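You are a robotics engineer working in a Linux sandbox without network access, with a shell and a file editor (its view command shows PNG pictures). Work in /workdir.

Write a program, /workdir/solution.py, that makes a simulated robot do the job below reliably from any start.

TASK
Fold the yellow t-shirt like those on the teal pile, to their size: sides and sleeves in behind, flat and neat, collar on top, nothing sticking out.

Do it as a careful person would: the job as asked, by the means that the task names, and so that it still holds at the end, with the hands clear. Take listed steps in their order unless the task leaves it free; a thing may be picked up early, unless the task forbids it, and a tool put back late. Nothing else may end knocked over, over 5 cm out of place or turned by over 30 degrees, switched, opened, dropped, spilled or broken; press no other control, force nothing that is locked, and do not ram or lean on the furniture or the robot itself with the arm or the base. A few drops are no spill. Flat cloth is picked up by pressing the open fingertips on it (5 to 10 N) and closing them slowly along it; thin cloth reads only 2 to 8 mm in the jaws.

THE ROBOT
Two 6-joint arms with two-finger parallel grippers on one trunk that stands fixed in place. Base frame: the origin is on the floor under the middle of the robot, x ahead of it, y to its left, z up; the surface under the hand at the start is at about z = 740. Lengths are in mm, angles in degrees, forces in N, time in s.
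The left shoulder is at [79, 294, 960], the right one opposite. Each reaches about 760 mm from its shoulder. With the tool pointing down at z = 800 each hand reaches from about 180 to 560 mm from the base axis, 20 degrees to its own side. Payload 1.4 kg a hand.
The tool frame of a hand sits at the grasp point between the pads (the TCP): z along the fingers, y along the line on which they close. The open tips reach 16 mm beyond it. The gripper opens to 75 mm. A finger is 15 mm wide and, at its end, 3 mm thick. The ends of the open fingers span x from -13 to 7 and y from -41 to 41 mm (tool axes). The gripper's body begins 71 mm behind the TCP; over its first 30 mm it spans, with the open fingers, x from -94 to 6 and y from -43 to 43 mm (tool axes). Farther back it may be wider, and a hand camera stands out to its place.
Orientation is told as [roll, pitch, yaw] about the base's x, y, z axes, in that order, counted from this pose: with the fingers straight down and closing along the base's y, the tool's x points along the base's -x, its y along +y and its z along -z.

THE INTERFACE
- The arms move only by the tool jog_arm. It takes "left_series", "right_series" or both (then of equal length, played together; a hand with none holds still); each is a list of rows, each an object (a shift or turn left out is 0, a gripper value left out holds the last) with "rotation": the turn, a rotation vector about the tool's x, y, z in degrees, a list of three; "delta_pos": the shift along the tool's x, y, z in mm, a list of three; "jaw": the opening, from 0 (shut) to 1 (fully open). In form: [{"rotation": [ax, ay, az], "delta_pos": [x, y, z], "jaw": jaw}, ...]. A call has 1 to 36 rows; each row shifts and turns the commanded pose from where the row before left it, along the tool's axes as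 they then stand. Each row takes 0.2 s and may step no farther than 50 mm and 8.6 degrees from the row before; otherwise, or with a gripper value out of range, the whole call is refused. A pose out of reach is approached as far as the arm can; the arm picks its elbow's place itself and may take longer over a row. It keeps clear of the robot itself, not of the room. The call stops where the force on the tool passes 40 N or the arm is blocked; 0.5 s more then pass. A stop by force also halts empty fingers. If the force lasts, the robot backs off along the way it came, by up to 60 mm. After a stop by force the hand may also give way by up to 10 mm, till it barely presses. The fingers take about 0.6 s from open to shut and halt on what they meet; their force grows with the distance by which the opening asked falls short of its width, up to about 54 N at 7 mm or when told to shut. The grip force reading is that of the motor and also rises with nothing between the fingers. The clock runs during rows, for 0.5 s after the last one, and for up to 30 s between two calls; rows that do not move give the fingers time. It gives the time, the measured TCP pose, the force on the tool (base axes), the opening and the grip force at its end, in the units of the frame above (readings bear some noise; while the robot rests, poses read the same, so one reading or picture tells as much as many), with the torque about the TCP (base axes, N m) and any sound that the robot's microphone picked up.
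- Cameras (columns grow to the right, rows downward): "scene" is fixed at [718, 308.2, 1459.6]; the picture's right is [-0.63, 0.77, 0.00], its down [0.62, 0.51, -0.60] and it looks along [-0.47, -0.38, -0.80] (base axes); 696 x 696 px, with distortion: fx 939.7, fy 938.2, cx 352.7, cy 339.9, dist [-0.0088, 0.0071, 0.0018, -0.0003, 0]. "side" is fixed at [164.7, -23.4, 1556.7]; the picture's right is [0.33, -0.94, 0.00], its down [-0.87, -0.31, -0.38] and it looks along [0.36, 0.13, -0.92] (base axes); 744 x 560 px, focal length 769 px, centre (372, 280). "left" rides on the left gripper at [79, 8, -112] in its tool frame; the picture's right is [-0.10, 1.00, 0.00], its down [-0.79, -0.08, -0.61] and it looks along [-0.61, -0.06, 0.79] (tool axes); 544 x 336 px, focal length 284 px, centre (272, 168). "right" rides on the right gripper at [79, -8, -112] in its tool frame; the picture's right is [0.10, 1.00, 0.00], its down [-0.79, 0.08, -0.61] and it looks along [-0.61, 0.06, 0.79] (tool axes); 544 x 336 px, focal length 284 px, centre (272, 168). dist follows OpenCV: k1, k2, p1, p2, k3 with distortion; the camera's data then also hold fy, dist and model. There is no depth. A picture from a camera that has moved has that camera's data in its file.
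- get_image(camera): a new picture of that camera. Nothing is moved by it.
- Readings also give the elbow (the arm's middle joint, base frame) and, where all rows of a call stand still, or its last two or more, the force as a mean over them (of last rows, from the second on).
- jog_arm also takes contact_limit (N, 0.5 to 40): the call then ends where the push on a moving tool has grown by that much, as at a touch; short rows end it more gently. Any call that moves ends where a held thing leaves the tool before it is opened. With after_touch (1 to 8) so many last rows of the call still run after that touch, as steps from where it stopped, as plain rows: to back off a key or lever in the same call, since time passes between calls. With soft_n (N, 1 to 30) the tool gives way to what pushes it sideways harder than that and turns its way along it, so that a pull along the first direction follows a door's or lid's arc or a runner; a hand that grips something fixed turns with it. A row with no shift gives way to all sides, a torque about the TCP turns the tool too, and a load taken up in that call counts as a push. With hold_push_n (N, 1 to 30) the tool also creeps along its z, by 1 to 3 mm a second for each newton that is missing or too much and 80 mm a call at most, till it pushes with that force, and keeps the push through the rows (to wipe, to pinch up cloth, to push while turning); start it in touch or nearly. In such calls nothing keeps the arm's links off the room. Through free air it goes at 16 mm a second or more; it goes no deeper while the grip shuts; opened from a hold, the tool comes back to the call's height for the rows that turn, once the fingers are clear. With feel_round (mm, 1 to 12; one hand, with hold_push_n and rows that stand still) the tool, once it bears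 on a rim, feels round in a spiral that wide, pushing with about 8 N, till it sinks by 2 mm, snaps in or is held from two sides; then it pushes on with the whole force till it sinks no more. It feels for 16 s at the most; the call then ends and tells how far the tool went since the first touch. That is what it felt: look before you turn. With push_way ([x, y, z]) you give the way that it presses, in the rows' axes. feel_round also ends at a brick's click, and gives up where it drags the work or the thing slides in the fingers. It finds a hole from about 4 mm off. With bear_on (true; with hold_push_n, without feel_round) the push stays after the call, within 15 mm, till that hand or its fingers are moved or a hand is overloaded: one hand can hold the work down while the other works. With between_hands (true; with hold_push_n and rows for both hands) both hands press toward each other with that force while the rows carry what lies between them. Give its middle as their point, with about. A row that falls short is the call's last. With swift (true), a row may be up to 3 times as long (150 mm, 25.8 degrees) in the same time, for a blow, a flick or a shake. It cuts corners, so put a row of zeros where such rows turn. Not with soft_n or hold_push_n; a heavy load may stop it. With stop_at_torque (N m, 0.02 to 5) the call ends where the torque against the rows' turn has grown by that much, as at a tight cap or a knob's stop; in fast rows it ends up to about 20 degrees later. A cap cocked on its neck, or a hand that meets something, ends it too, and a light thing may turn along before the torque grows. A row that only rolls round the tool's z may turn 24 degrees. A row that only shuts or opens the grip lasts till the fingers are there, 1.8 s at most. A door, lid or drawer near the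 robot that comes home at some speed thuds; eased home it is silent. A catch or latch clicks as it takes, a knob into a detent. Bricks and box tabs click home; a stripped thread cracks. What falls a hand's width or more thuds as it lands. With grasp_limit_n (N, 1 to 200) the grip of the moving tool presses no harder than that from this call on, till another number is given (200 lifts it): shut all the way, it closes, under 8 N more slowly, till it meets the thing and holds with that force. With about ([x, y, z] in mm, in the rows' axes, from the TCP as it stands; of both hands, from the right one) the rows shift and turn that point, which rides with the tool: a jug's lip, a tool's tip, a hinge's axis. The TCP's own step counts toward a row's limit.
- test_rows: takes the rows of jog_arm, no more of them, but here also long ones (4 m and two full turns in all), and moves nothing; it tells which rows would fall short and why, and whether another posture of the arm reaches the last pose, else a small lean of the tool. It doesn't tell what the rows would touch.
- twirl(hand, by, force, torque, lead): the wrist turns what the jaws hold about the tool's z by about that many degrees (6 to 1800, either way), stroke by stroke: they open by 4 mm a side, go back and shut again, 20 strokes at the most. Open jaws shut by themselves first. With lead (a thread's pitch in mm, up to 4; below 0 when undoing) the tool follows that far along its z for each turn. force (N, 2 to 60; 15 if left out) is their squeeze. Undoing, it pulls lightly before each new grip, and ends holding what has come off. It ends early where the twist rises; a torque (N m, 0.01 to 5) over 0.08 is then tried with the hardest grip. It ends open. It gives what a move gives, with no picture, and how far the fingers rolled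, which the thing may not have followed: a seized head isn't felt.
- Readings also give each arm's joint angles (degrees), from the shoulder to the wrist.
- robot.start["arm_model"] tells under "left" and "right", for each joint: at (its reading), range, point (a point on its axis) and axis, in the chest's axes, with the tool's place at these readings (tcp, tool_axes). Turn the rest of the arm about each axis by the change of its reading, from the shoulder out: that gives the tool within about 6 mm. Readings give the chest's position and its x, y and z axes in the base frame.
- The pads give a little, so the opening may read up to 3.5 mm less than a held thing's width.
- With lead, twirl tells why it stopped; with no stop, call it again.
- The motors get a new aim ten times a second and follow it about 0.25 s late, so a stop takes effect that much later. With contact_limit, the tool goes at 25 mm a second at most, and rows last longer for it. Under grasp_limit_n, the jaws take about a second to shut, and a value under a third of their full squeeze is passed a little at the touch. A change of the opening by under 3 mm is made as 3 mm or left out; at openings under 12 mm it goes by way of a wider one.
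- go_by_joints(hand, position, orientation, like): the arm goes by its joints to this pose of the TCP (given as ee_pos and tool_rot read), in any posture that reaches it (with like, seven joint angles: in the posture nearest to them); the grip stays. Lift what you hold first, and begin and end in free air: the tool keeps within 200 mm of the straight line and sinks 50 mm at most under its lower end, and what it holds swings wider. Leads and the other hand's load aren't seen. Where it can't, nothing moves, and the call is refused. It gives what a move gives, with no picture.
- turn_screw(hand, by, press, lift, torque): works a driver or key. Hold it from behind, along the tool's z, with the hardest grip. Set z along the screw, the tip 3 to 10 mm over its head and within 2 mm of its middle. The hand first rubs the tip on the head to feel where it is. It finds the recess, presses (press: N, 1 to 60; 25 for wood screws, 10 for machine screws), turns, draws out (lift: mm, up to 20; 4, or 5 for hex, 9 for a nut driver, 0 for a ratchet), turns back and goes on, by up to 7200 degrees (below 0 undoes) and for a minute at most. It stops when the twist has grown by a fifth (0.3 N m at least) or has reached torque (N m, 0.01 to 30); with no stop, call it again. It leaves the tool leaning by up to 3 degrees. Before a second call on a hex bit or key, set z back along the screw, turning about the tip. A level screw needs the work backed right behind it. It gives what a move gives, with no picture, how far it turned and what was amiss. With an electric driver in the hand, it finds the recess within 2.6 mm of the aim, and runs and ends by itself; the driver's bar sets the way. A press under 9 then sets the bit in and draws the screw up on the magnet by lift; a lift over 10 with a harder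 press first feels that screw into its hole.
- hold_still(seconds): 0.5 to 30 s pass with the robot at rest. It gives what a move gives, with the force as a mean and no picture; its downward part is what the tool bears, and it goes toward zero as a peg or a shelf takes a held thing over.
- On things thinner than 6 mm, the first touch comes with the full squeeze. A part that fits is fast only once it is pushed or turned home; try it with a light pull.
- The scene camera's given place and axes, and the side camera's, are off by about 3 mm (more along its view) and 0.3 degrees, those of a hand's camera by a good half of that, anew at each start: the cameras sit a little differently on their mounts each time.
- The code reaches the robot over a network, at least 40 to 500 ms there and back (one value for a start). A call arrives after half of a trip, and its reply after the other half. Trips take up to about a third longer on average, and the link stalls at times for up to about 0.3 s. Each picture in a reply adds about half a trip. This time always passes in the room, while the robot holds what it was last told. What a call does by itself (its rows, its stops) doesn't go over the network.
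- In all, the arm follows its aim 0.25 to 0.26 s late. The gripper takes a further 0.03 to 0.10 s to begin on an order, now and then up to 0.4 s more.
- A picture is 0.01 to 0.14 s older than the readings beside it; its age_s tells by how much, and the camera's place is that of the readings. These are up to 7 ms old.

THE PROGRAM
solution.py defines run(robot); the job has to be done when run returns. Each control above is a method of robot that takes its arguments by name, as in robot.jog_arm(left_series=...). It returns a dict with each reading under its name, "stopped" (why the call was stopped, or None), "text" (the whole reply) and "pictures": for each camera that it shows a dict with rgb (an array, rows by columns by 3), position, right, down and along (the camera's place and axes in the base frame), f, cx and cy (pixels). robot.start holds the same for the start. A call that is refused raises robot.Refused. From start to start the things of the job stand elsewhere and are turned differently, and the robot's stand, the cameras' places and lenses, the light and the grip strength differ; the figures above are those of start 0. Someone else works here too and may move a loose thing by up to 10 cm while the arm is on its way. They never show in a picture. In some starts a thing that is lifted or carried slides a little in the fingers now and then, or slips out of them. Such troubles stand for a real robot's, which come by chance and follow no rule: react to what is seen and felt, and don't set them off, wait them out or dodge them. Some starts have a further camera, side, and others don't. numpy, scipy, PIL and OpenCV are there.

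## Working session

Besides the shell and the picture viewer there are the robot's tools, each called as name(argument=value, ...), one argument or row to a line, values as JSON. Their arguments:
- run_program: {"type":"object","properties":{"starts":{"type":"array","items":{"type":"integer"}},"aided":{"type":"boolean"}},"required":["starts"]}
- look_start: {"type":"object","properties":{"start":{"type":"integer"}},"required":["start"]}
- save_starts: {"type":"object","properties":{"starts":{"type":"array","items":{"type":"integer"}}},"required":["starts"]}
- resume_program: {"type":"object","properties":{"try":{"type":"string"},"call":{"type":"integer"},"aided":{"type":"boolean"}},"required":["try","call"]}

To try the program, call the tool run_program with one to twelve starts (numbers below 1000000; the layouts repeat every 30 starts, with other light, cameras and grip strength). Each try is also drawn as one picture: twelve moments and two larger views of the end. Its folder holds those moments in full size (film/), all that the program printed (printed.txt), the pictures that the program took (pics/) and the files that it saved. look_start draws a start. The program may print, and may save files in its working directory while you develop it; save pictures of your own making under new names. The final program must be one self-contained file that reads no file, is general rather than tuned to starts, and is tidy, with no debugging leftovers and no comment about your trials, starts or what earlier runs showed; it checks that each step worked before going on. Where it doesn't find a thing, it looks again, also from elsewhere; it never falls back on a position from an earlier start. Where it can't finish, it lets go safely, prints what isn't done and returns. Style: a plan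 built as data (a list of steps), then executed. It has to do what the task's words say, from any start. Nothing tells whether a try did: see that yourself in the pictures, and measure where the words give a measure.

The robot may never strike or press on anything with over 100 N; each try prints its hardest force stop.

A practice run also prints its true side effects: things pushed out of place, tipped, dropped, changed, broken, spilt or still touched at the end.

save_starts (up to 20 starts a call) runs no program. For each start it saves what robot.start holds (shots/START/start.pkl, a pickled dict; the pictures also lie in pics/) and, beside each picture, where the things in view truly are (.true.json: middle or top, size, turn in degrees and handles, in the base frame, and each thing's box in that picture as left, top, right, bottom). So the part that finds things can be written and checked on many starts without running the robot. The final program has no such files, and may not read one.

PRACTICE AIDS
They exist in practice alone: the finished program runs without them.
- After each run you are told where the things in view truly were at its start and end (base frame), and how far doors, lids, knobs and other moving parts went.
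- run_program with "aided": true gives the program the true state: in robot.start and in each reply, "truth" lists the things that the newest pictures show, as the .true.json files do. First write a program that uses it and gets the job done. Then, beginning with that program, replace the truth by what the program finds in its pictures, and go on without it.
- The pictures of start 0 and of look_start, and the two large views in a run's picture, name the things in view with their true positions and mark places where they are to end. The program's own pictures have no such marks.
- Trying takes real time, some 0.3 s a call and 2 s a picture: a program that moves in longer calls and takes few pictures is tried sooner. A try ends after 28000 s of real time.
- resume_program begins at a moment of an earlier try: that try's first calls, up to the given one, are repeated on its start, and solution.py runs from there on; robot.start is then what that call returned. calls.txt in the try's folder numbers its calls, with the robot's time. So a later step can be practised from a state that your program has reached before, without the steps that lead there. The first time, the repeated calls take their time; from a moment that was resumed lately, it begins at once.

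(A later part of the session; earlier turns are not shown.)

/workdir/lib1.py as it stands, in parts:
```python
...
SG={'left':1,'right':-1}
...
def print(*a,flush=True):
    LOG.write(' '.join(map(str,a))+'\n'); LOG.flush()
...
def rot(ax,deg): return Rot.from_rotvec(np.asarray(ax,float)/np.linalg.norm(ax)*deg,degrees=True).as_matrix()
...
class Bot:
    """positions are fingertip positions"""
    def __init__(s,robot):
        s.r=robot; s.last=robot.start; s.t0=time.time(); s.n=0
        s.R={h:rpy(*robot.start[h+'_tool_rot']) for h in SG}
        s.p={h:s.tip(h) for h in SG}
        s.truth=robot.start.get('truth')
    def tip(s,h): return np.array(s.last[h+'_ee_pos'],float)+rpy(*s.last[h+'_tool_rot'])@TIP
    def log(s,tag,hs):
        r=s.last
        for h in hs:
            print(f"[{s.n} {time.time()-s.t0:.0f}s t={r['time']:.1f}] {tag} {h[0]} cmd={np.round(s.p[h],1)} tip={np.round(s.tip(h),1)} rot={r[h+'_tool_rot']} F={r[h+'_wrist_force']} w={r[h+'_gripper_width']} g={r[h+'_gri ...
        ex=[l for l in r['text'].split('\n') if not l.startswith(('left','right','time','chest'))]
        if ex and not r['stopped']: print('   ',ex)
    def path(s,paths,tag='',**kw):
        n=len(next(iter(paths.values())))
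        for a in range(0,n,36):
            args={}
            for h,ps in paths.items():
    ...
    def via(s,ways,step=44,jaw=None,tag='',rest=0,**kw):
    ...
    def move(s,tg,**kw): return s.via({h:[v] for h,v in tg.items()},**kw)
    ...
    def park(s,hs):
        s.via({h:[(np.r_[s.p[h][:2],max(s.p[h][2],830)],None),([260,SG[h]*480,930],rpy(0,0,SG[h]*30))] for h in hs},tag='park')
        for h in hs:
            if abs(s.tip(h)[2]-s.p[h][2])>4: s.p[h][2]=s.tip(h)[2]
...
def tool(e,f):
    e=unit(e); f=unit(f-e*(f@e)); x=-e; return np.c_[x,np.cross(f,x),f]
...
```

View /workdir/view/z.png

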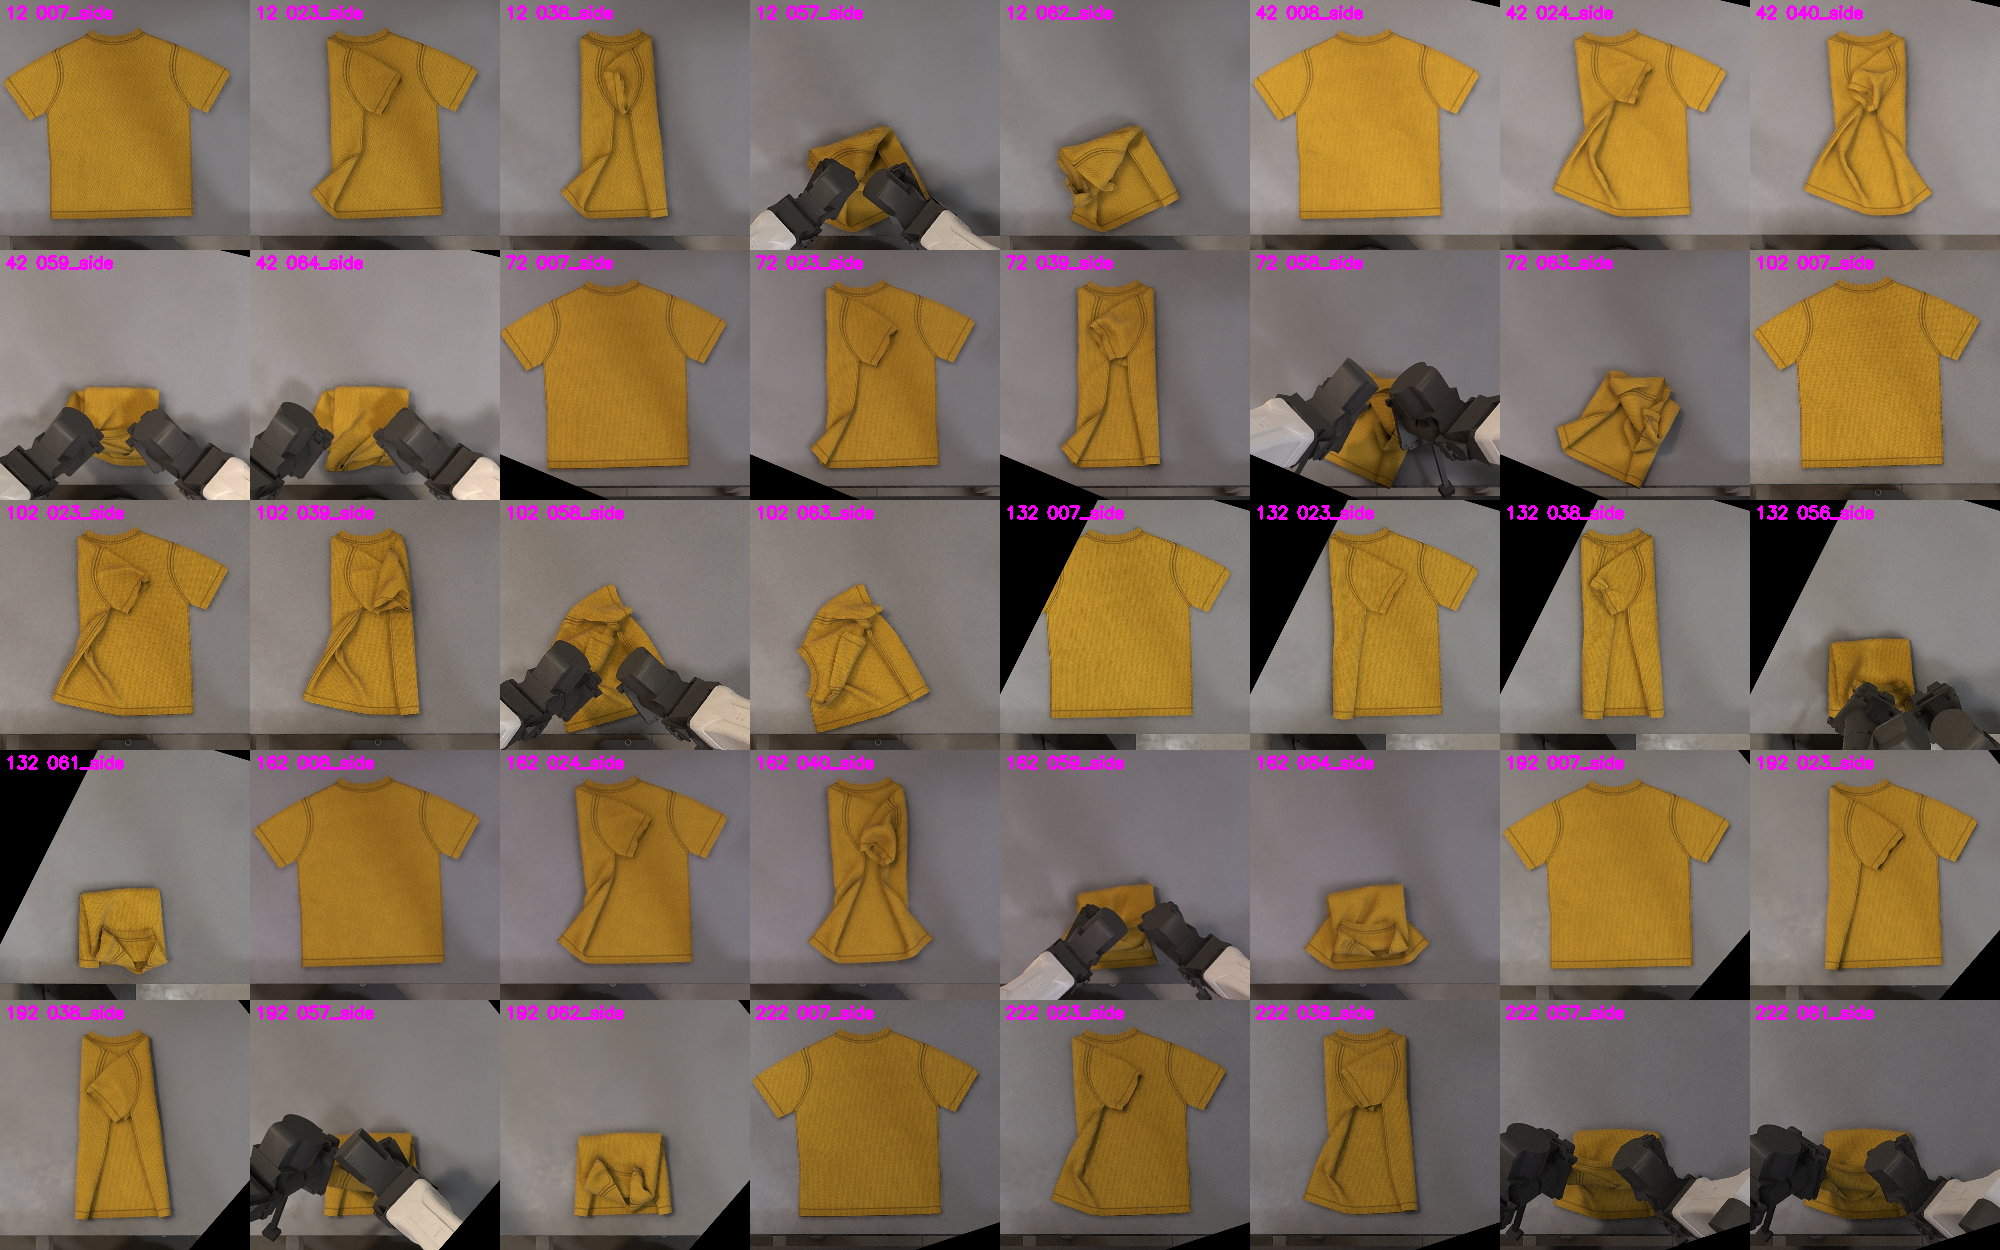

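```bash
cd /workdir; grep -v "pic\|edge" runs/008_start192/log.txt | cut -c1-210
```

```text
{'opening': 36, 'inset': 22, 'eat': 8, 'A': 0.6, 'ds': -10, 'top': 0.92, 'pw': 1.4, 'zend': 18, 'back': 35, 'yaw': 30, 'yaw1': 30, 'tilt': 30, 'tilt1': 30, 'tin': 8, 'op2': 45, 'over': 20, 'pw2': 1.5, 'top2': 0
[1 1s t=2.0] hover l cmd=[362.1 147.9 748. ] tip=[363.  147.4 751. ] rot=[0.1, -0.5, 0.1] F=[-0.2, -0.7, 1.0] w=40.0 g=0.0 
[1 1s t=2.0] hover r cmd=[362.9 -62.1 748. ] tip=[365.1 -60.9 751.4] rot=[0.5, -0.4, 0.1] F=[-0.3, -1.0, 1.1] w=40.0 g=0.1 
[2 4s t=3.5] press l cmd=[362.1 147.9 748. ] tip=[362.9 147.1 742.5] rot=[0.1, -0.4, 0.1] F=[-0.8, 0.2, 3.5] w=40.0 g=0.0 
[2 4s t=3.5] press r cmd=[362.9 -62.1 748. ] tip=[364.1 -61.  743.1] rot=[0.5, -0.3, 0.1] F=[-0.3, -1.0, 1.8] w=40.0 g=0.0 
[3 12s t=5.2] drag l cmd=[345. 105. 748.] tip=[349.1 106.6 742.5] rot=[-0.2, -0.6, 0.0] F=[-2.6, 4.4, 5.2] w=40.0 g=0.0 
[3 12s t=5.2] drag r cmd=[ 345. -105.  748.] tip=[358.6 -88.2 743.1] rot=[3.2, -2.4, -0.4] F=[3.2, 3.2, 8.7] w=39.8 g=0.1 
[4 21s t=6.6] unload l cmd=[345. 105. 788.] tip=[343.2 107.2 768.8] rot=[0.4, 0.3, 0.0] F=[-0.8, 0.9, -0.9] w=40.0 g=0.0 
[4 21s t=6.6] unload r cmd=[ 345. -105.  788.] tip=[ 344.5 -103.   764.7] rot=[0.5, 0.4, -0.4] F=[-1.5, 0.4, -0.4] w=40.0 g=0.2 
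[5 23s t=9.7] park l cmd=[260. 480. 930.] tip=[259.4 479.5 931. ] rot=[0.2, -0.1, 30.1] F=[-3.3, -3.5, -1.6] w=40.0 g=0.1 
[5 23s t=9.7] park r cmd=[ 260. -480.  930.] tip=[ 259.6 -479.2  928.9] rot=[-0.3, 0.0, -30.1] F=[-3.1, 2.6, -2.3] w=40.0 g=0.1 
[7 27s t=13.0] hover l cmd=[497.8 230.5 752. ] tip=[500.  230.2 757.5] rot=[-0.4, -0.3, 34.1] F=[-2.5, 0.3, 1.2] w=36.0 g=0.0 
[9 31s t=14.2] aim 1.0 l cmd=[497.2 231.3 740.5] tip=[498.4 230.6 745.2] rot=[-0.3, -0.1, 34.1] F=[0.3, 0.8, 1.6] w=36.0 g=0.0 
[10 38s t=15.6] press l cmd=[497.2 231.3 740.5] tip=[498.8 232.  741.8] rot=[-0.2, -0.1, 34.3] F=[-4.0, 0.6, 5.6] w=36.0 g=0.1 
inset is 21.0
[12 55s t=18.6] pinch l cmd=[506.2 218.1 740.5] tip=[507.8 220.  740.8] rot=[-0.5, 0.1, 34.2] F=[-3.7, 2.0, 8.2] w=3.2 g=48.8 
[13 64s t=19.8] unload l cmd=[506.4 212.1 762.8] tip=[504.8 213.  745.1] rot=[0.1, 0.5, 34.2] F=[-7.3, 1.8, 0.6] w=3.2 g=48.3 
[14 92s t=24.3] arc l cmd=[503.7 -19.3 758.8] tip=[504.4 -16.  760.6] rot=[0.1, -18.3, -29.9] F=[-6.0, 4.3, -0.1] w=3.2 g=49.0 
[15 104s t=26.2] open l cmd=[503.7 -19.3 758.8] tip=[504.8 -16.1 761.1] rot=[0.0, -18.4, -29.4] F=[0.5, 1.0, -0.1] w=22.2 g=0.0 
[16 111s t=27.7] off l cmd=[504.4 -39.3 828.8] tip=[501.6 -35.1 823.7] rot=[0.1, -17.1, -30.8] F=[-3.5, 3.1, 0.2] w=22.2 g=0.0 
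[17 114s t=31.4] park l cmd=[260. 480. 930.] tip=[259.6 476.4 930.2] rot=[-0.4, 0.0, 30.0] F=[-1.7, -2.7, -1.9] w=22.2 g=0.1 
[19 119s t=34.9] hover r cmd=[ 512.9 -190.8  752. ] tip=[ 515.  -190.3  754.9] rot=[0.4, -0.1, -29.7] F=[0.6, -0.6, 1.1] w=36.0 g=0.0 
[21 121s t=36.0] aim 0.0 r cmd=[ 512.9 -190.8  743.1] tip=[ 514.4 -190.2  744.7] rot=[0.3, 0.0, -29.7] F=[2.7, 0.6, 0.9] w=36.0 g=0.0 
[22 127s t=37.5] press r cmd=[ 512.9 -190.8  743.1] tip=[ 514.9 -190.8  740.3] rot=[0.4, -0.1, -29.8] F=[-3.9, -0.9, 2.6] w=36.0 g=0.1 
inset is 21.5
[24 145s t=40.4] pinch r cmd=[ 520.8 -176.9  743.1] tip=[ 523.6 -178.4  740.1] rot=[0.9, -0.1, -29.7] F=[-0.1, -0.8, 7.6] w=3.0 g=41.5 
[25 153s t=41.8] unload r cmd=[ 520.5 -170.9  762.1] tip=[ 522.1 -172.6  746.2] rot=[0.6, -0.1, -29.9] F=[7.5, 1.8, -0.9] w=3.0 g=41.1 
[26 180s t=46.2] arc r cmd=[499.4  59.5 758.1] tip=[505.   59.  759.8] rot=[0.0, -19.2, 34.3] F=[1.3, -0.3, 0.0] w=3.0 g=41.5 
[27 188s t=47.3] open r cmd=[499.4  59.5 758.1] tip=[503.5  59.1 757.9] rot=[-0.1, -18.4, 34.8] F=[-2.9, -1.3, 0.7] w=22.0 g=0.1 
[28 193s t=48.2] off r cmd=[498.4  79.5 828.1] tip=[502.3  63.4 761.6] rot=[0.1, -18.6, 35.1] F=[-1.8, -0.6, -0.2] w=22.0 g=0.1 
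[29 205s t=52.1] park r cmd=[ 260. -480.  930.] tip=[ 260.5 -492.2  861.3] rot=[0.0, -0.2, -30.1] F=[-2.0, 3.0, -1.5] w=22.0 g=0.0 
STRIP [239.   5.] 2.6 w [(99, -97), (90, -89), (83, -82), (72, -71)] tips [(391, 51), (389, -47)]
[31 211s t=56.1] hover l cmd=[591.4  84.6 760. ] tip=[587.9  86.5 760.6] rot=[-0.3, -29.8, -27.4] F=[-0.5, 0.7, 0.8] w=45.2 g=0.0 
[31 211s t=56.1] hover r cmd=[597.2 -43.4 760. ] tip=[595.3 -62.1 759.2] rot=[0.4, -29.6, 32.3] F=[-5.8, -3.1, 0.9] w=45.0 g=0.0 
[32 216s t=57.0] aim l cmd=[595.   82.6 753.4] tip=[593.4  82.8 756.3] rot=[-0.3, -30.3, -27.5] F=[-1.3, 0.9, 1.5] w=45.2 g=0.1 
[32 216s t=57.0] aim r cmd=[599.1 -24.8 754.8] tip=[600.5 -41.2 757.8] rot=[0.2, -30.4, 32.4] F=[-11.7, -5.2, 1.5] w=45.0 g=0.0 
[0.49999999999999994, 0, 0.8660254037844387] [0.49999999999999994, 0.0, 0.8660254037844387]
[33 228s t=58.8] press l cmd=[595.   82.6 753.4] tip=[599.8  79.9 750.1] rot=[-0.1, -31.8, -27.6] F=[-1.6, 0.0, 2.7] w=45.2 g=0.0 
[33 228s t=58.8] press r cmd=[599.1 -24.8 754.8] tip=[606.2 -38.6 751.4] rot=[0.1, -31.7, 32.4] F=[-2.2, -1.0, 3.2] w=45.0 g=0.1 
[36 293s t=66.8] pinch l cmd=[590.7  74.4 753.4] tip=[619.4  63.  748.1] rot=[0.8, -37.2, -27.8] F=[-2.7, 1.2, 8.2] w=3.2 g=15.2 
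[36 293s t=66.8] pinch r cmd=[594.2 -17.  754.8] tip=[623.1 -18.8 750.8] rot=[-0.2, -37.2, 32.6] F=[-1.1, 0.2, 8.5] w=2.0 g=58.7 
[39 311s t=68.8] unload l cmd=[582.7  74.1 798.4] tip=[591.8  70.3 750.9] rot=[0.2, -32.2, -27.7] F=[3.0, -0.5, 0.5] w=3.2 g=15.1 
[39 311s t=68.8] unload r cmd=[586.2 -17.4 799.8] tip=[598.2 -28.2 754. ] rot=[0.1, -32.9, 32.5] F=[6.4, 2.8, 0.8] w=2.0 g=58.5 
[40 331s t=71.8] arc1 l cmd=[420.4  66.7 874.3] tip=[419.3  65.5 864.7] rot=[-0.4, -29.8, -27.5] F=[3.7, -2.8, 0.7] w=3.2 g=15.0 
[40 331s t=71.8] arc1 r cmd=[423.9 -24.7 874.3] tip=[424.7 -38.3 860.6] rot=[0.4, -29.7, 32.4] F=[4.3, 2.6, -0.1] w=2.0 g=59.1 
[43 350s t=74.2] arc2 l cmd=[325.6  62.4 844.8] tip=[330.1  60.9 839. ] rot=[-0.5, -29.9, -27.5] F=[2.5, -2.4, 0.9] w=3.2 g=15.2 
[43 350s t=74.2] arc2 r cmd=[329.  -29.  844.8] tip=[330.3 -42.3 832.3] rot=[0.5, -29.9, 32.3] F=[2.5, 1.7, -0.8] w=2.0 g=58.9 
[45 360s t=75.4] arc3 l cmd=[250.2  59.  770. ] tip=[323.3  61.1 834.6] rot=[-0.5, -29.9, -27.5] F=[1.7, -1.5, -0.4] w=3.2 g=14.8 
[45 360s t=75.4] arc3 r cmd=[253.6 -32.4 770. ] tip=[306.  -42.4 818.4] rot=[0.6, -30.1, 32.1] F=[4.4, 2.3, -0.1] w=2.0 g=58.7 
[47 371s t=76.7] open l cmd=[250.2  59.  770. ] tip=[323.9  61.7 835. ] rot=[0.0, -30.0, -27.4] F=[0.9, -0.6, -0.4] w=26.2 g=0.0 
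[47 371s t=76.7] open r cmd=[253.6 -32.4 770. ] tip=[305.8 -42.6 817.3] rot=[0.6, -30.1, 32.2] F=[1.0, 0.7, -0.3] w=26.0 g=0.0 
[48 376s t=78.2] off l cmd=[237.7  94.8 841.7] tip=[309.7  97.8 903.8] rot=[0.2, -29.6, -27.5] F=[-2.5, 1.7, -2.3] w=26.2 g=0.0 
[48 376s t=78.2] off r cmd=[244.5 -69.1 841.7] tip=[293.8 -81.6 885.9] rot=[0.1, -29.8, 32.4] F=[-0.3, 0.9, -1.5] w=26.0 g=0.0 
[49 378s t=81.0] park l cmd=[260. 480. 930.] tip=[333.  480.9 994.3] rot=[-0.4, 0.0, 29.7] F=[-5.0, -3.5, -3.1] w=26.2 g=0.2 
[49 378s t=81.0] park r cmd=[ 260. -480.  930.] tip=[ 309.8 -490.1  976.1] rot=[0.5, -0.3, -29.8] F=[-4.1, 2.8, -2.8] w=26.0 g=0.0 
```

```bash
cd /workdir; python3 - <<'E'
s=open('lib1.py').read()
s=s.replace("""        ex=[l for l in r['text'].split('\\n') if not l.startswith(('left','right','time','chest'))]
        if ex and not r['stopped']: print('   ',ex)
""","""        ex=[l for l in r['text'].split('\\n') if l.split(':')[0] not in r and not l.startswith(('left_','right_'))]
        if ex and not r['stopped']: print('   ',ex)
        s.rec.append((tag,{h:(s.p[h].copy(),s.R[h].copy()) for h in SG},{k:v for k,v in r.items() if k not in('pictures','truth')}))
        pickle.dump(s.rec,open('rec.pkl','wb'))
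""").replace("s.truth=robot.start.get('truth')","s.truth=robot.start.get('truth'); s.rec=[]")
open('lib1.py','w').write(s)
E
cat > e4.py <<'E'
def pose(h,yaw,tilt,roll=0):
    e=rot(UP,-SG[h]*yaw)@np.array([1.,0,0])
    return tool(e,-UP)@rot([1,0,0],-SG[h]*roll)@rot([0,1,0],-tilt)
def test(b,ways,jaw=20):
    args={}
    for h,w in ways.items():
        p0,Ra=b.p[h],b.R[h]; rows=[]
        for p,R in w:
            p=np.array(p,float); d=(p-R@TIP)-(p0-Ra@TIP)
            rows.append({'delta_pos':[float(v) for v in Ra.T@d],'rotation':[float(v) for v in Rot.from_matrix(Ra.T@R).as_rotvec(degrees=True)],'jaw':jaw/75}); p0,Ra=p,R
        args[h+'_series']=rows
    return b.r.test_rows(**args)
def run(robot):
    b=Bot(robot)
    b.move({h:([400,SG[h]*200,850],pose(h,60,25)) for h in SG},jaw=30,tag='ready')
    first=True
    for x,z,roll in ((630,745,0),(610,745,0),(430,900,0),(300,770,0),(300,770,25),(245,770,0),(245,770,25)):
        for yaw,tilt in ((45,35),(60,35),(70,30),(70,38),(90,30),(90,38),(110,30),(110,38)):
            if x>600 and yaw>90: continue
            r=test(b,{h:[([x,SG[h]*140,z+40],pose(h,yaw,tilt,roll)),([x,SG[h]*70,z],pose(h,yaw,tilt,roll))] for h in SG})
            if first: print({k:v for k,v in r.items()}); first=False
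            print(x,z,roll,yaw,tilt,np.round(pose('left',yaw,tilt,roll)[:,2],2),r['text'].replace('\n',' | ')[:330])
    b.park(SG)
    for P,yaw,tilt in (([330,290,0],0,0),([400,300,0],-30,0),([640,235,0],65,33)):
        R=pose('left',yaw,tilt); P=np.array(P,float)
        b.via({'left':[(P+UP*850,R),(P+UP*760,R)]},jaw=30,tag='hover')
        for z in (745,738,731,724,717,724,731,745,760):
            b.move({'left':(P+UP*z,None)},tag='cal',rest=2)
        b.move({'left':(P+UP*850,None)},tag='up')
E
cat lib1.py e4.py > solution.py
```

```text
(no output)
```

run_program(
  starts=[10],
)

```text
start 10: the program ran to its end; ended at 64 s after 87 calls; force stops 2, the hardest at 40 N; side effects: none; picture: runs/009_start10/film.png
truly, at the start (base frame, mm): yellow t-shirt middle [504.0, -48.0, 742.0], its own corners (two of the hem, then the upper outer ends) [[300.0, -200.0, 742.0], [298.0, 102.0, 742.0], [604.0, 183.0, 743.0], [606.0, -278.0, 743.0]], the middle of its top edge [684.0, -47.0, 742.0], 100% lying open; folded teal t-shirt middle [452.0, -461.0, 770.0], turned -88.0 degrees; folded teal t-shirt middle [458.0, -456.0, 750.0], turned -91.0 degrees
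truly, at the end (base frame, mm): yellow t-shirt middle [504.0, -48.0, 742.0], its own corners (two of the hem, then the upper outer ends) [[300.0, -200.0, 742.0], [298.0, 102.0, 742.0], [604.0, 183.0, 743.0], [606.0, -278.0, 743.0]], the middle of its top edge [684.0, -47.0, 742.0], 100% lying open; folded teal t-shirt middle [452.0, -461.0, 770.0], turned -88.0 degrees; folded teal t-shirt middle [458.0, -456.0, 750.0], turned -91.0 degrees; glazed lid middle [414.0, 495.0, 758.0], turned 0.0 degrees
```

```bash
cd /workdir; cut -c1-330 runs/009*/log.txt
```

```text
[1 2s t=2.3] ready l cmd=[400. 200. 850.] tip=[402.1 198.  852.2] rot=[0.5, -24.9, -60.0] F=[1.8, -1.8, 0.9] w=29.9 g=0.1 
[1 2s t=2.3] ready r cmd=[ 400. -200.  850.] tip=[ 400.3 -200.3  852.5] rot=[-0.2, -25.0, 60.0] F=[-4.4, 1.0, 0.2] w=29.9 g=0.0 
{'stopped': None, 'text': 'every row is in reach', 'every row is in reach': '', 'pictures': {}}
630 745 0 45 35 [ 0.41 -0.41 -0.82] every row is in reach
630 745 0 60 35 [ 0.29 -0.5  -0.82] every row is in reach
630 745 0 70 30 [ 0.17 -0.47 -0.87] left hand would fall short: row 1, 2 (row 1: the arm can't take that pose from this posture; short by 13.0 mm and 1.0 degrees; no clear posture reaches the last pose from here; it does with the tool turned by [-7.0, -12.0, 5.0] degrees about the base axes) | right hand would fall short: row 1,
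630 745 0 70 38 [ 0.21 -0.58 -0.79] every row is in reach
630 745 0 90 30 [ 0.   -0.5  -0.87] left hand would fall short: row 1, 2 (row 1: the arm can't take that pose from this posture; short by 43.0 mm and 5.0 degrees; no clear posture reaches the last pose from here; it does with the tool turned by [0.0, -26.0, 15.0] degrees about the base axes) | right hand would fall short: row 1,
630 745 0 90 38 [ 0.   -0.62 -0.79] left hand would fall short: row 1, 2 (row 1: the arm can't take that pose from this posture; short by 34.0 mm and 4.0 degrees; no clear posture reaches the last pose from here; it does with the tool turned by [0.0, -24.0, 18.0] degrees about the base axes) | right hand would fall short: row 1,
610 745 0 45 35 [ 0.41 -0.41 -0.82] every row is in reach
610 745 0 60 35 [ 0.29 -0.5  -0.82] every row is in reach
610 745 0 70 30 [ 0.17 -0.47 -0.87] every row is in reach
610 745 0 70 38 [ 0.21 -0.58 -0.79] every row is in reach
610 745 0 90 30 [ 0.   -0.5  -0.87] left hand would fall short: row 1, 2 (row 1: the arm can't take that pose from this posture; short by 22.0 mm and 3.0 degrees; no clear posture reaches the last pose from here; it does with the tool turned by [0.0, -13.0, 7.0] degrees about the base axes) | right hand would fall short: row 1, 
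610 745 0 90 38 [ 0.   -0.62 -0.79] left hand would fall short: row 1, 2 (row 1: the arm can't take that pose from this posture; short by 16.0 mm and 2.0 degrees; no clear posture reaches the last pose from here; it does with the tool turned by [0.0, -12.0, 9.0] degrees about the base axes) | right hand would fall short: row 1, 
430 900 0 45 35 [ 0.41 -0.41 -0.82] every row is in reach
430 900 0 60 35 [ 0.29 -0.5  -0.82] every row is in reach
430 900 0 70 30 [ 0.17 -0.47 -0.87] every row is in reach
430 900 0 70 38 [ 0.21 -0.58 -0.79] every row is in reach
430 900 0 90 30 [ 0.   -0.5  -0.87] every row is in reach
430 900 0 90 38 [ 0.   -0.62 -0.79] every row is in reach
430 900 0 110 30 [-0.17 -0.47 -0.87] every row is in reach
430 900 0 110 38 [-0.21 -0.58 -0.79] every row is in reach
300 770 0 45 35 [ 0.41 -0.41 -0.82] every row is in reach
300 770 0 60 35 [ 0.29 -0.5  -0.82] every row is in reach
300 770 0 70 30 [ 0.17 -0.47 -0.87] every row is in reach
300 770 0 70 38 [ 0.21 -0.58 -0.79] every row is in reach
300 770 0 90 30 [ 0.   -0.5  -0.87] every row is in reach
300 770 0 90 38 [ 0.   -0.62 -0.79] every row is in reach
300 770 0 110 30 [-0.17 -0.47 -0.87] every row is in reach
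300 770 0 110 38 [-0.21 -0.58 -0.79] every row is in reach
300 770 25 45 35 [ 0.65 -0.16 -0.74] left hand would fall short: row 2 (row 2: the arm would meet the other arm; short by 26.0 mm and 0.0 degrees; another posture of the arm reaches the last pose) | right hand would fall short: row 2 (row 2: the arm would meet the other arm; short by 19.0 mm and 0.0 degrees; another posture of t
300 770 25 60 35 [ 0.59 -0.32 -0.74] every row is in reach
300 770 25 70 30 [ 0.51 -0.34 -0.78] every row is in reach
300 770 25 70 38 [ 0.52 -0.46 -0.71] every row is in reach
300 770 25 90 30 [ 0.37 -0.5  -0.78] every row is in reach
300 770 25 90 38 [ 0.33 -0.62 -0.71] every row is in reach
300 770 25 110 30 [ 0.17 -0.6  -0.78] every row is in reach
300 770 25 110 38 [ 0.1  -0.69 -0.71] every row is in reach
245 770 0 45 35 [ 0.41 -0.41 -0.82] left hand would fall short: row 1, 2 (row 1: the arm would meet the robot's body; short by 4.0 mm and 0.0 degrees; no clear posture reaches the last pose from here; it does with the tool turned by [-17.0, 17.0, -17.0] degrees about the base axes) | right hand would fall short: row 1, 2 (row 1:
245 770 0 60 35 [ 0.29 -0.5  -0.82] left hand would fall short: row 2 (row 2: the arm would meet the robot's body; short by 63.0 mm and 0.0 degrees; no clear posture reaches the last pose from here; it does with the tool turned by [-6.0, 11.0, -9.0] degrees about the base axes) | right hand would fall short: row 2 (row 2: the ar
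245 770 0 70 30 [ 0.17 -0.47 -0.87] every row is in reach
245 770 0 70 38 [ 0.21 -0.58 -0.79] every row is in reach
245 770 0 90 30 [ 0.   -0.5  -0.87] every row is in reach
245 770 0 90 38 [ 0.   -0.62 -0.79] every row is in reach
245 770 0 110 30 [-0.17 -0.47 -0.87] every row is in reach
245 770 0 110 38 [-0.21 -0.58 -0.79] every row is in reach
245 770 25 45 35 [ 0.65 -0.16 -0.74] left hand would fall short: row 1, 2 (row 1: the arm would meet the robot's body; short by 16.0 mm and 3.0 degrees; no clear posture reaches the last pose from here; it does with the tool turned by [5.0, 30.0, -2.0] degrees about the base axes) | right hand would fall short: row 1, 2 (row 1: 
245 770 25 60 35 [ 0.59 -0.32 -0.74] left hand would fall short: row 1, 2 (row 1: the arm would meet the robot's body; short by 11.0 mm and 2.0 degrees; no clear posture reaches the last pose from here; it does with the tool turned by [-3.0, 12.0, -8.0] degrees about the base axes) | right hand would fall short: row 1, 2 (row 1:
245 770 25 70 30 [ 0.51 -0.34 -0.78] left hand would fall short: row 2 (row 2: the arm would meet the robot's body; short by 50.0 mm and 0.0 degrees; no clear posture reaches the last pose from here; it does with the tool turned by [-1.0, 13.0, -7.0] degrees about the base axes) | right hand would fall short: row 2 (row 2: the a
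245 770 25 70 38 [ 0.52 -0.46 -0.71] left hand would fall short: row 2 (row 2: the arm would meet the robot's body; short by 72.0 mm and 0.0 degrees; no clear posture reaches the last pose from here; it does with the tool turned by [0.0, 12.0, -8.0] degrees about the base axes) | right hand would fall short: row 2 (row 2: the ar
245 770 25 90 30 [ 0.37 -0.5  -0.78] left hand would fall short: row 2 (row 2: the arm would meet the robot's body; short by 21.0 mm and 0.0 degrees; no clear posture reaches the last pose from here; it does with the tool turned by [3.0, 13.0, -7.0] degrees about the base axes) | right hand would fall short: row 2 (row 2: the ar
245 770 25 90 38 [ 0.33 -0.62 -0.71] left hand would fall short: row 2 (row 2: the arm would meet the robot's body; short by 21.0 mm and 0.0 degrees; no clear posture reaches the last pose from here; it does with the tool turned by [4.0, 12.0, -8.0] degrees about the base axes) | right hand would fall short: row 2 (row 2: the ar
245 770 25 110 30 [ 0.17 -0.6  -0.78] left hand would fall short: row 2 (row 2: the arm would meet the robot's body; short by 39.0 mm and 0.0 degrees; no clear posture reaches the last pose from here; it does with the tool turned by [7.0, 11.0, -7.0] degrees about the base axes) | right hand would fall short: row 2 (row 2: the a
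245 770 25 110 38 [ 0.1  -0.69 -0.71] left hand would fall short: row 2 (row 2: the arm would meet the robot's body; short by 25.0 mm and 0.0 degrees; no clear posture reaches the last pose from here; it does with the tool turned by [8.0, 10.0, -8.0] degrees about the base axes) | right hand would fall short: row 2 (row 2: the a
[2 19s t=16.3] park l cmd=[260. 480. 930.] tip=[259.5 479.6 929.9] rot=[-0.2, -0.3, 29.2] F=[-2.4, -3.2, -2.5] w=29.9 g=0.1 
[2 19s t=16.3] park r cmd=[ 260. -480.  930.] tip=[ 259.7 -478.4  930.1] rot=[0.4, -0.1, -29.6] F=[-2.9, 4.2, -3.2] w=29.9 g=0.0 
[3 21s t=18.6] hover l cmd=[330. 290. 760.] tip=[332.6 288.2 762.2] rot=[-0.3, -0.5, 0.3] F=[-2.6, 0.8, 2.1] w=29.9 g=0.0 
[4 22s t=19.9] cal l cmd=[330. 290. 745.] tip=[331.1 288.5 747.2] rot=[-0.3, -0.2, 0.3] F=[0.2, 1.0, 1.2] w=29.9 g=0.1 
[5 22s t=21.2] cal l cmd=[330. 290. 738.] tip=[331.1 289.1 740.1] rot=[-0.3, -0.1, 0.4] F=[-2.2, 0.5, 1.2] w=29.9 g=0.0 
[6 23s t=22.6] cal l cmd=[330. 290. 731.] tip=[331.6 288.6 738.2] rot=[-0.3, -0.3, 0.3] F=[-1.7, 0.5, 5.4] w=29.9 g=0.1 
[7 24s t=23.9] cal l cmd=[330. 290. 724.] tip=[331.6 288.6 737.5] rot=[-0.3, -0.2, 0.3] F=[-2.4, 0.7, 10.8] w=29.6 g=0.1 
[8 25s t=25.2] cal l cmd=[330. 290. 717.] tip=[331.5 288.8 736.8] rot=[-0.3, -0.2, 0.3] F=[-3.1, 0.8, 16.9] w=29.6 g=0.0 
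[9 26s t=26.5] cal l cmd=[330. 290. 724.] tip=[331.6 288.9 737.4] rot=[-0.3, -0.2, 0.3] F=[-1.5, 0.4, 11.0] w=29.9 g=0.0 
[10 26s t=27.8] cal l cmd=[330. 290. 731.] tip=[331.5 288.5 738.4] rot=[-0.3, -0.2, 0.3] F=[0.1, 0.4, 6.1] w=29.9 g=0.0 
[11 27s t=29.1] cal l cmd=[330. 290. 745.] tip=[328.1 289.6 743.8] rot=[-0.3, 0.3, 0.2] F=[-1.0, -0.6, -0.5] w=29.9 g=0.0 
[12 28s t=30.5] cal l cmd=[330. 290. 760.] tip=[327.9 290.  758.4] rot=[-0.3, 0.2, 0.1] F=[-0.3, -0.2, -0.7] w=29.9 g=0.0 
[13 29s t=31.8] up l cmd=[330. 290. 850.] tip=[326.5 289.9 846.4] rot=[-0.3, 0.3, 0.1] F=[0.2, -0.2, -2.6] w=29.9 g=0.0 
[14 30s t=33.9] hover l cmd=[400. 300. 760.] tip=[402.7 297.8 763. ] rot=[-0.3, -0.3, 29.7] F=[-3.5, 0.8, 1.9] w=29.9 g=0.0 
[15 31s t=35.2] cal l cmd=[400. 300. 745.] tip=[402.  298.3 747.3] rot=[-0.2, -0.2, 29.8] F=[-0.2, 0.3, -0.2] w=29.9 g=0.0 
[16 31s t=36.5] cal l cmd=[400. 300. 738.] tip=[401.6 298.6 740.4] rot=[-0.2, -0.1, 29.8] F=[0.1, -0.3, 0.3] w=29.9 g=0.1 
[17 32s t=37.9] cal l cmd=[400. 300. 731.] tip=[402.1 298.7 739.2] rot=[-0.2, -0.2, 29.8] F=[-2.2, 0.4, 4.3] w=29.9 g=0.0 
[18 33s t=39.2] cal l cmd=[400. 300. 724.] tip=[402.2 298.3 738.6] rot=[-0.3, -0.2, 29.8] F=[-2.7, 0.3, 7.2] w=29.6 g=0.1 
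[19 34s t=40.5] cal l cmd=[400. 300. 717.] tip=[402.2 298.7 737.8] rot=[-0.3, -0.1, 29.8] F=[-3.3, 0.8, 12.0] w=29.6 g=0.0 
[20 35s t=41.8] cal l cmd=[400. 300. 724.] tip=[402.2 298.5 738.6] rot=[-0.3, -0.1, 29.8] F=[-2.1, 0.8, 7.8] w=29.6 g=0.0 
[21 35s t=43.1] cal l cmd=[400. 300. 731.] tip=[401.9 298.1 739.3] rot=[-0.3, 0.0, 29.8] F=[-2.1, 0.2, 3.8] w=29.6 g=0.1 
[22 36s t=44.5] cal l cmd=[400. 300. 745.] tip=[398.1 298.6 741.6] rot=[0.1, 0.8, 29.9] F=[0.4, 0.3, -2.1] w=29.9 g=0.1 
[23 38s t=45.8] cal l cmd=[400. 300. 760.] tip=[399.4 298.3 756.7] rot=[0.0, 0.5, 29.8] F=[0.0, 0.2, 0.0] w=29.9 g=0.0 
[24 39s t=47.1] up l cmd=[400. 300. 850.] tip=[398.9 297.6 846.3] rot=[0.0, 0.6, 29.8] F=[-0.8, 0.2, -0.7] w=29.9 g=0.1 
[25 41s t=50.2] hover l cmd=[640. 235. 760.] tip=[626.3 240.7 858.3] rot=[-0.5, -31.4, -57.7] F=[-5.5, 0.4, -0.2] w=29.9 g=0.0 
[26 43s t=51.5] cal l cmd=[640. 235. 745.] tip=[610.3 239.9 813.5] rot=[-5.3, -29.0, -55.5] F=[-0.7, -0.2, -1.5] w=29.9 g=0.1 
[27 44s t=52.8] cal l cmd=[640. 235. 738.] tip=[619.5 240.4 823.1] rot=[-2.7, -30.6, -56.8] F=[9.4, -0.2, 0.5] w=29.9 g=0.1 
[28 44s t=54.1] cal l cmd=[640. 235. 731.] tip=[620.4 239.7 818.2] rot=[-2.4, -30.7, -57.0] F=[4.9, 0.2, 0.4] w=29.9 g=0.0 
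[29 45s t=55.5] cal l cmd=[640. 235. 724.] tip=[619.9 239.8 811.3] rot=[-2.5, -30.7, -56.9] F=[3.4, 0.0, 0.4] w=29.9 g=0.0 
[30 46s t=56.9] cal l cmd=[640. 235. 717.] tip=[618.9 239.5 802.1] rot=[-2.7, -30.6, -56.9] F=[-2.5, 0.3, 0.2] w=29.9 g=0.1 
[31 47s t=58.2] cal l cmd=[640. 235. 724.] tip=[619.1 240.1 807.9] rot=[-2.5, -30.7, -56.9] F=[-1.7, -0.3, -0.8] w=29.9 g=0.0 
[32 47s t=59.5] cal l cmd=[640. 235. 731.] tip=[622.7 240.4 822.5] rot=[-1.6, -31.2, -57.4] F=[-4.5, -1.3, -0.4] w=29.9 g=0.0 
[33 48s t=60.8] cal l cmd=[640. 235. 745.] tip=[622.2 240.  838.6] rot=[-1.6, -31.2, -57.5] F=[-5.1, -0.6, -0.1] w=29.9 g=0.1 
[34 49s t=62.6] cal l cmd=[640. 235. 760.] tip=[600.4 240.8 816.5] rot=[-7.7, -27.4, -54.4] F=[1.9, -0.1, -1.0] w=29.9 g=0.0 stopped in row 3 (left hand): the force on the tool passed its limit at 40 N (the readings are from after the stop); the commanded pose is now the measured one
[35 50s t=63.7] up l cmd=[640. 235. 850.] tip=[590.9 241.2 803.2] rot=[-10.1, -25.8, -53.3] F=[2.4, 0.3, -1.1] w=29.9 g=0.1 stopped in row 2 (left hand): the force on the tool passed its limit at 40 N (the readings are from after the stop); the commanded pose is now the measured one
```

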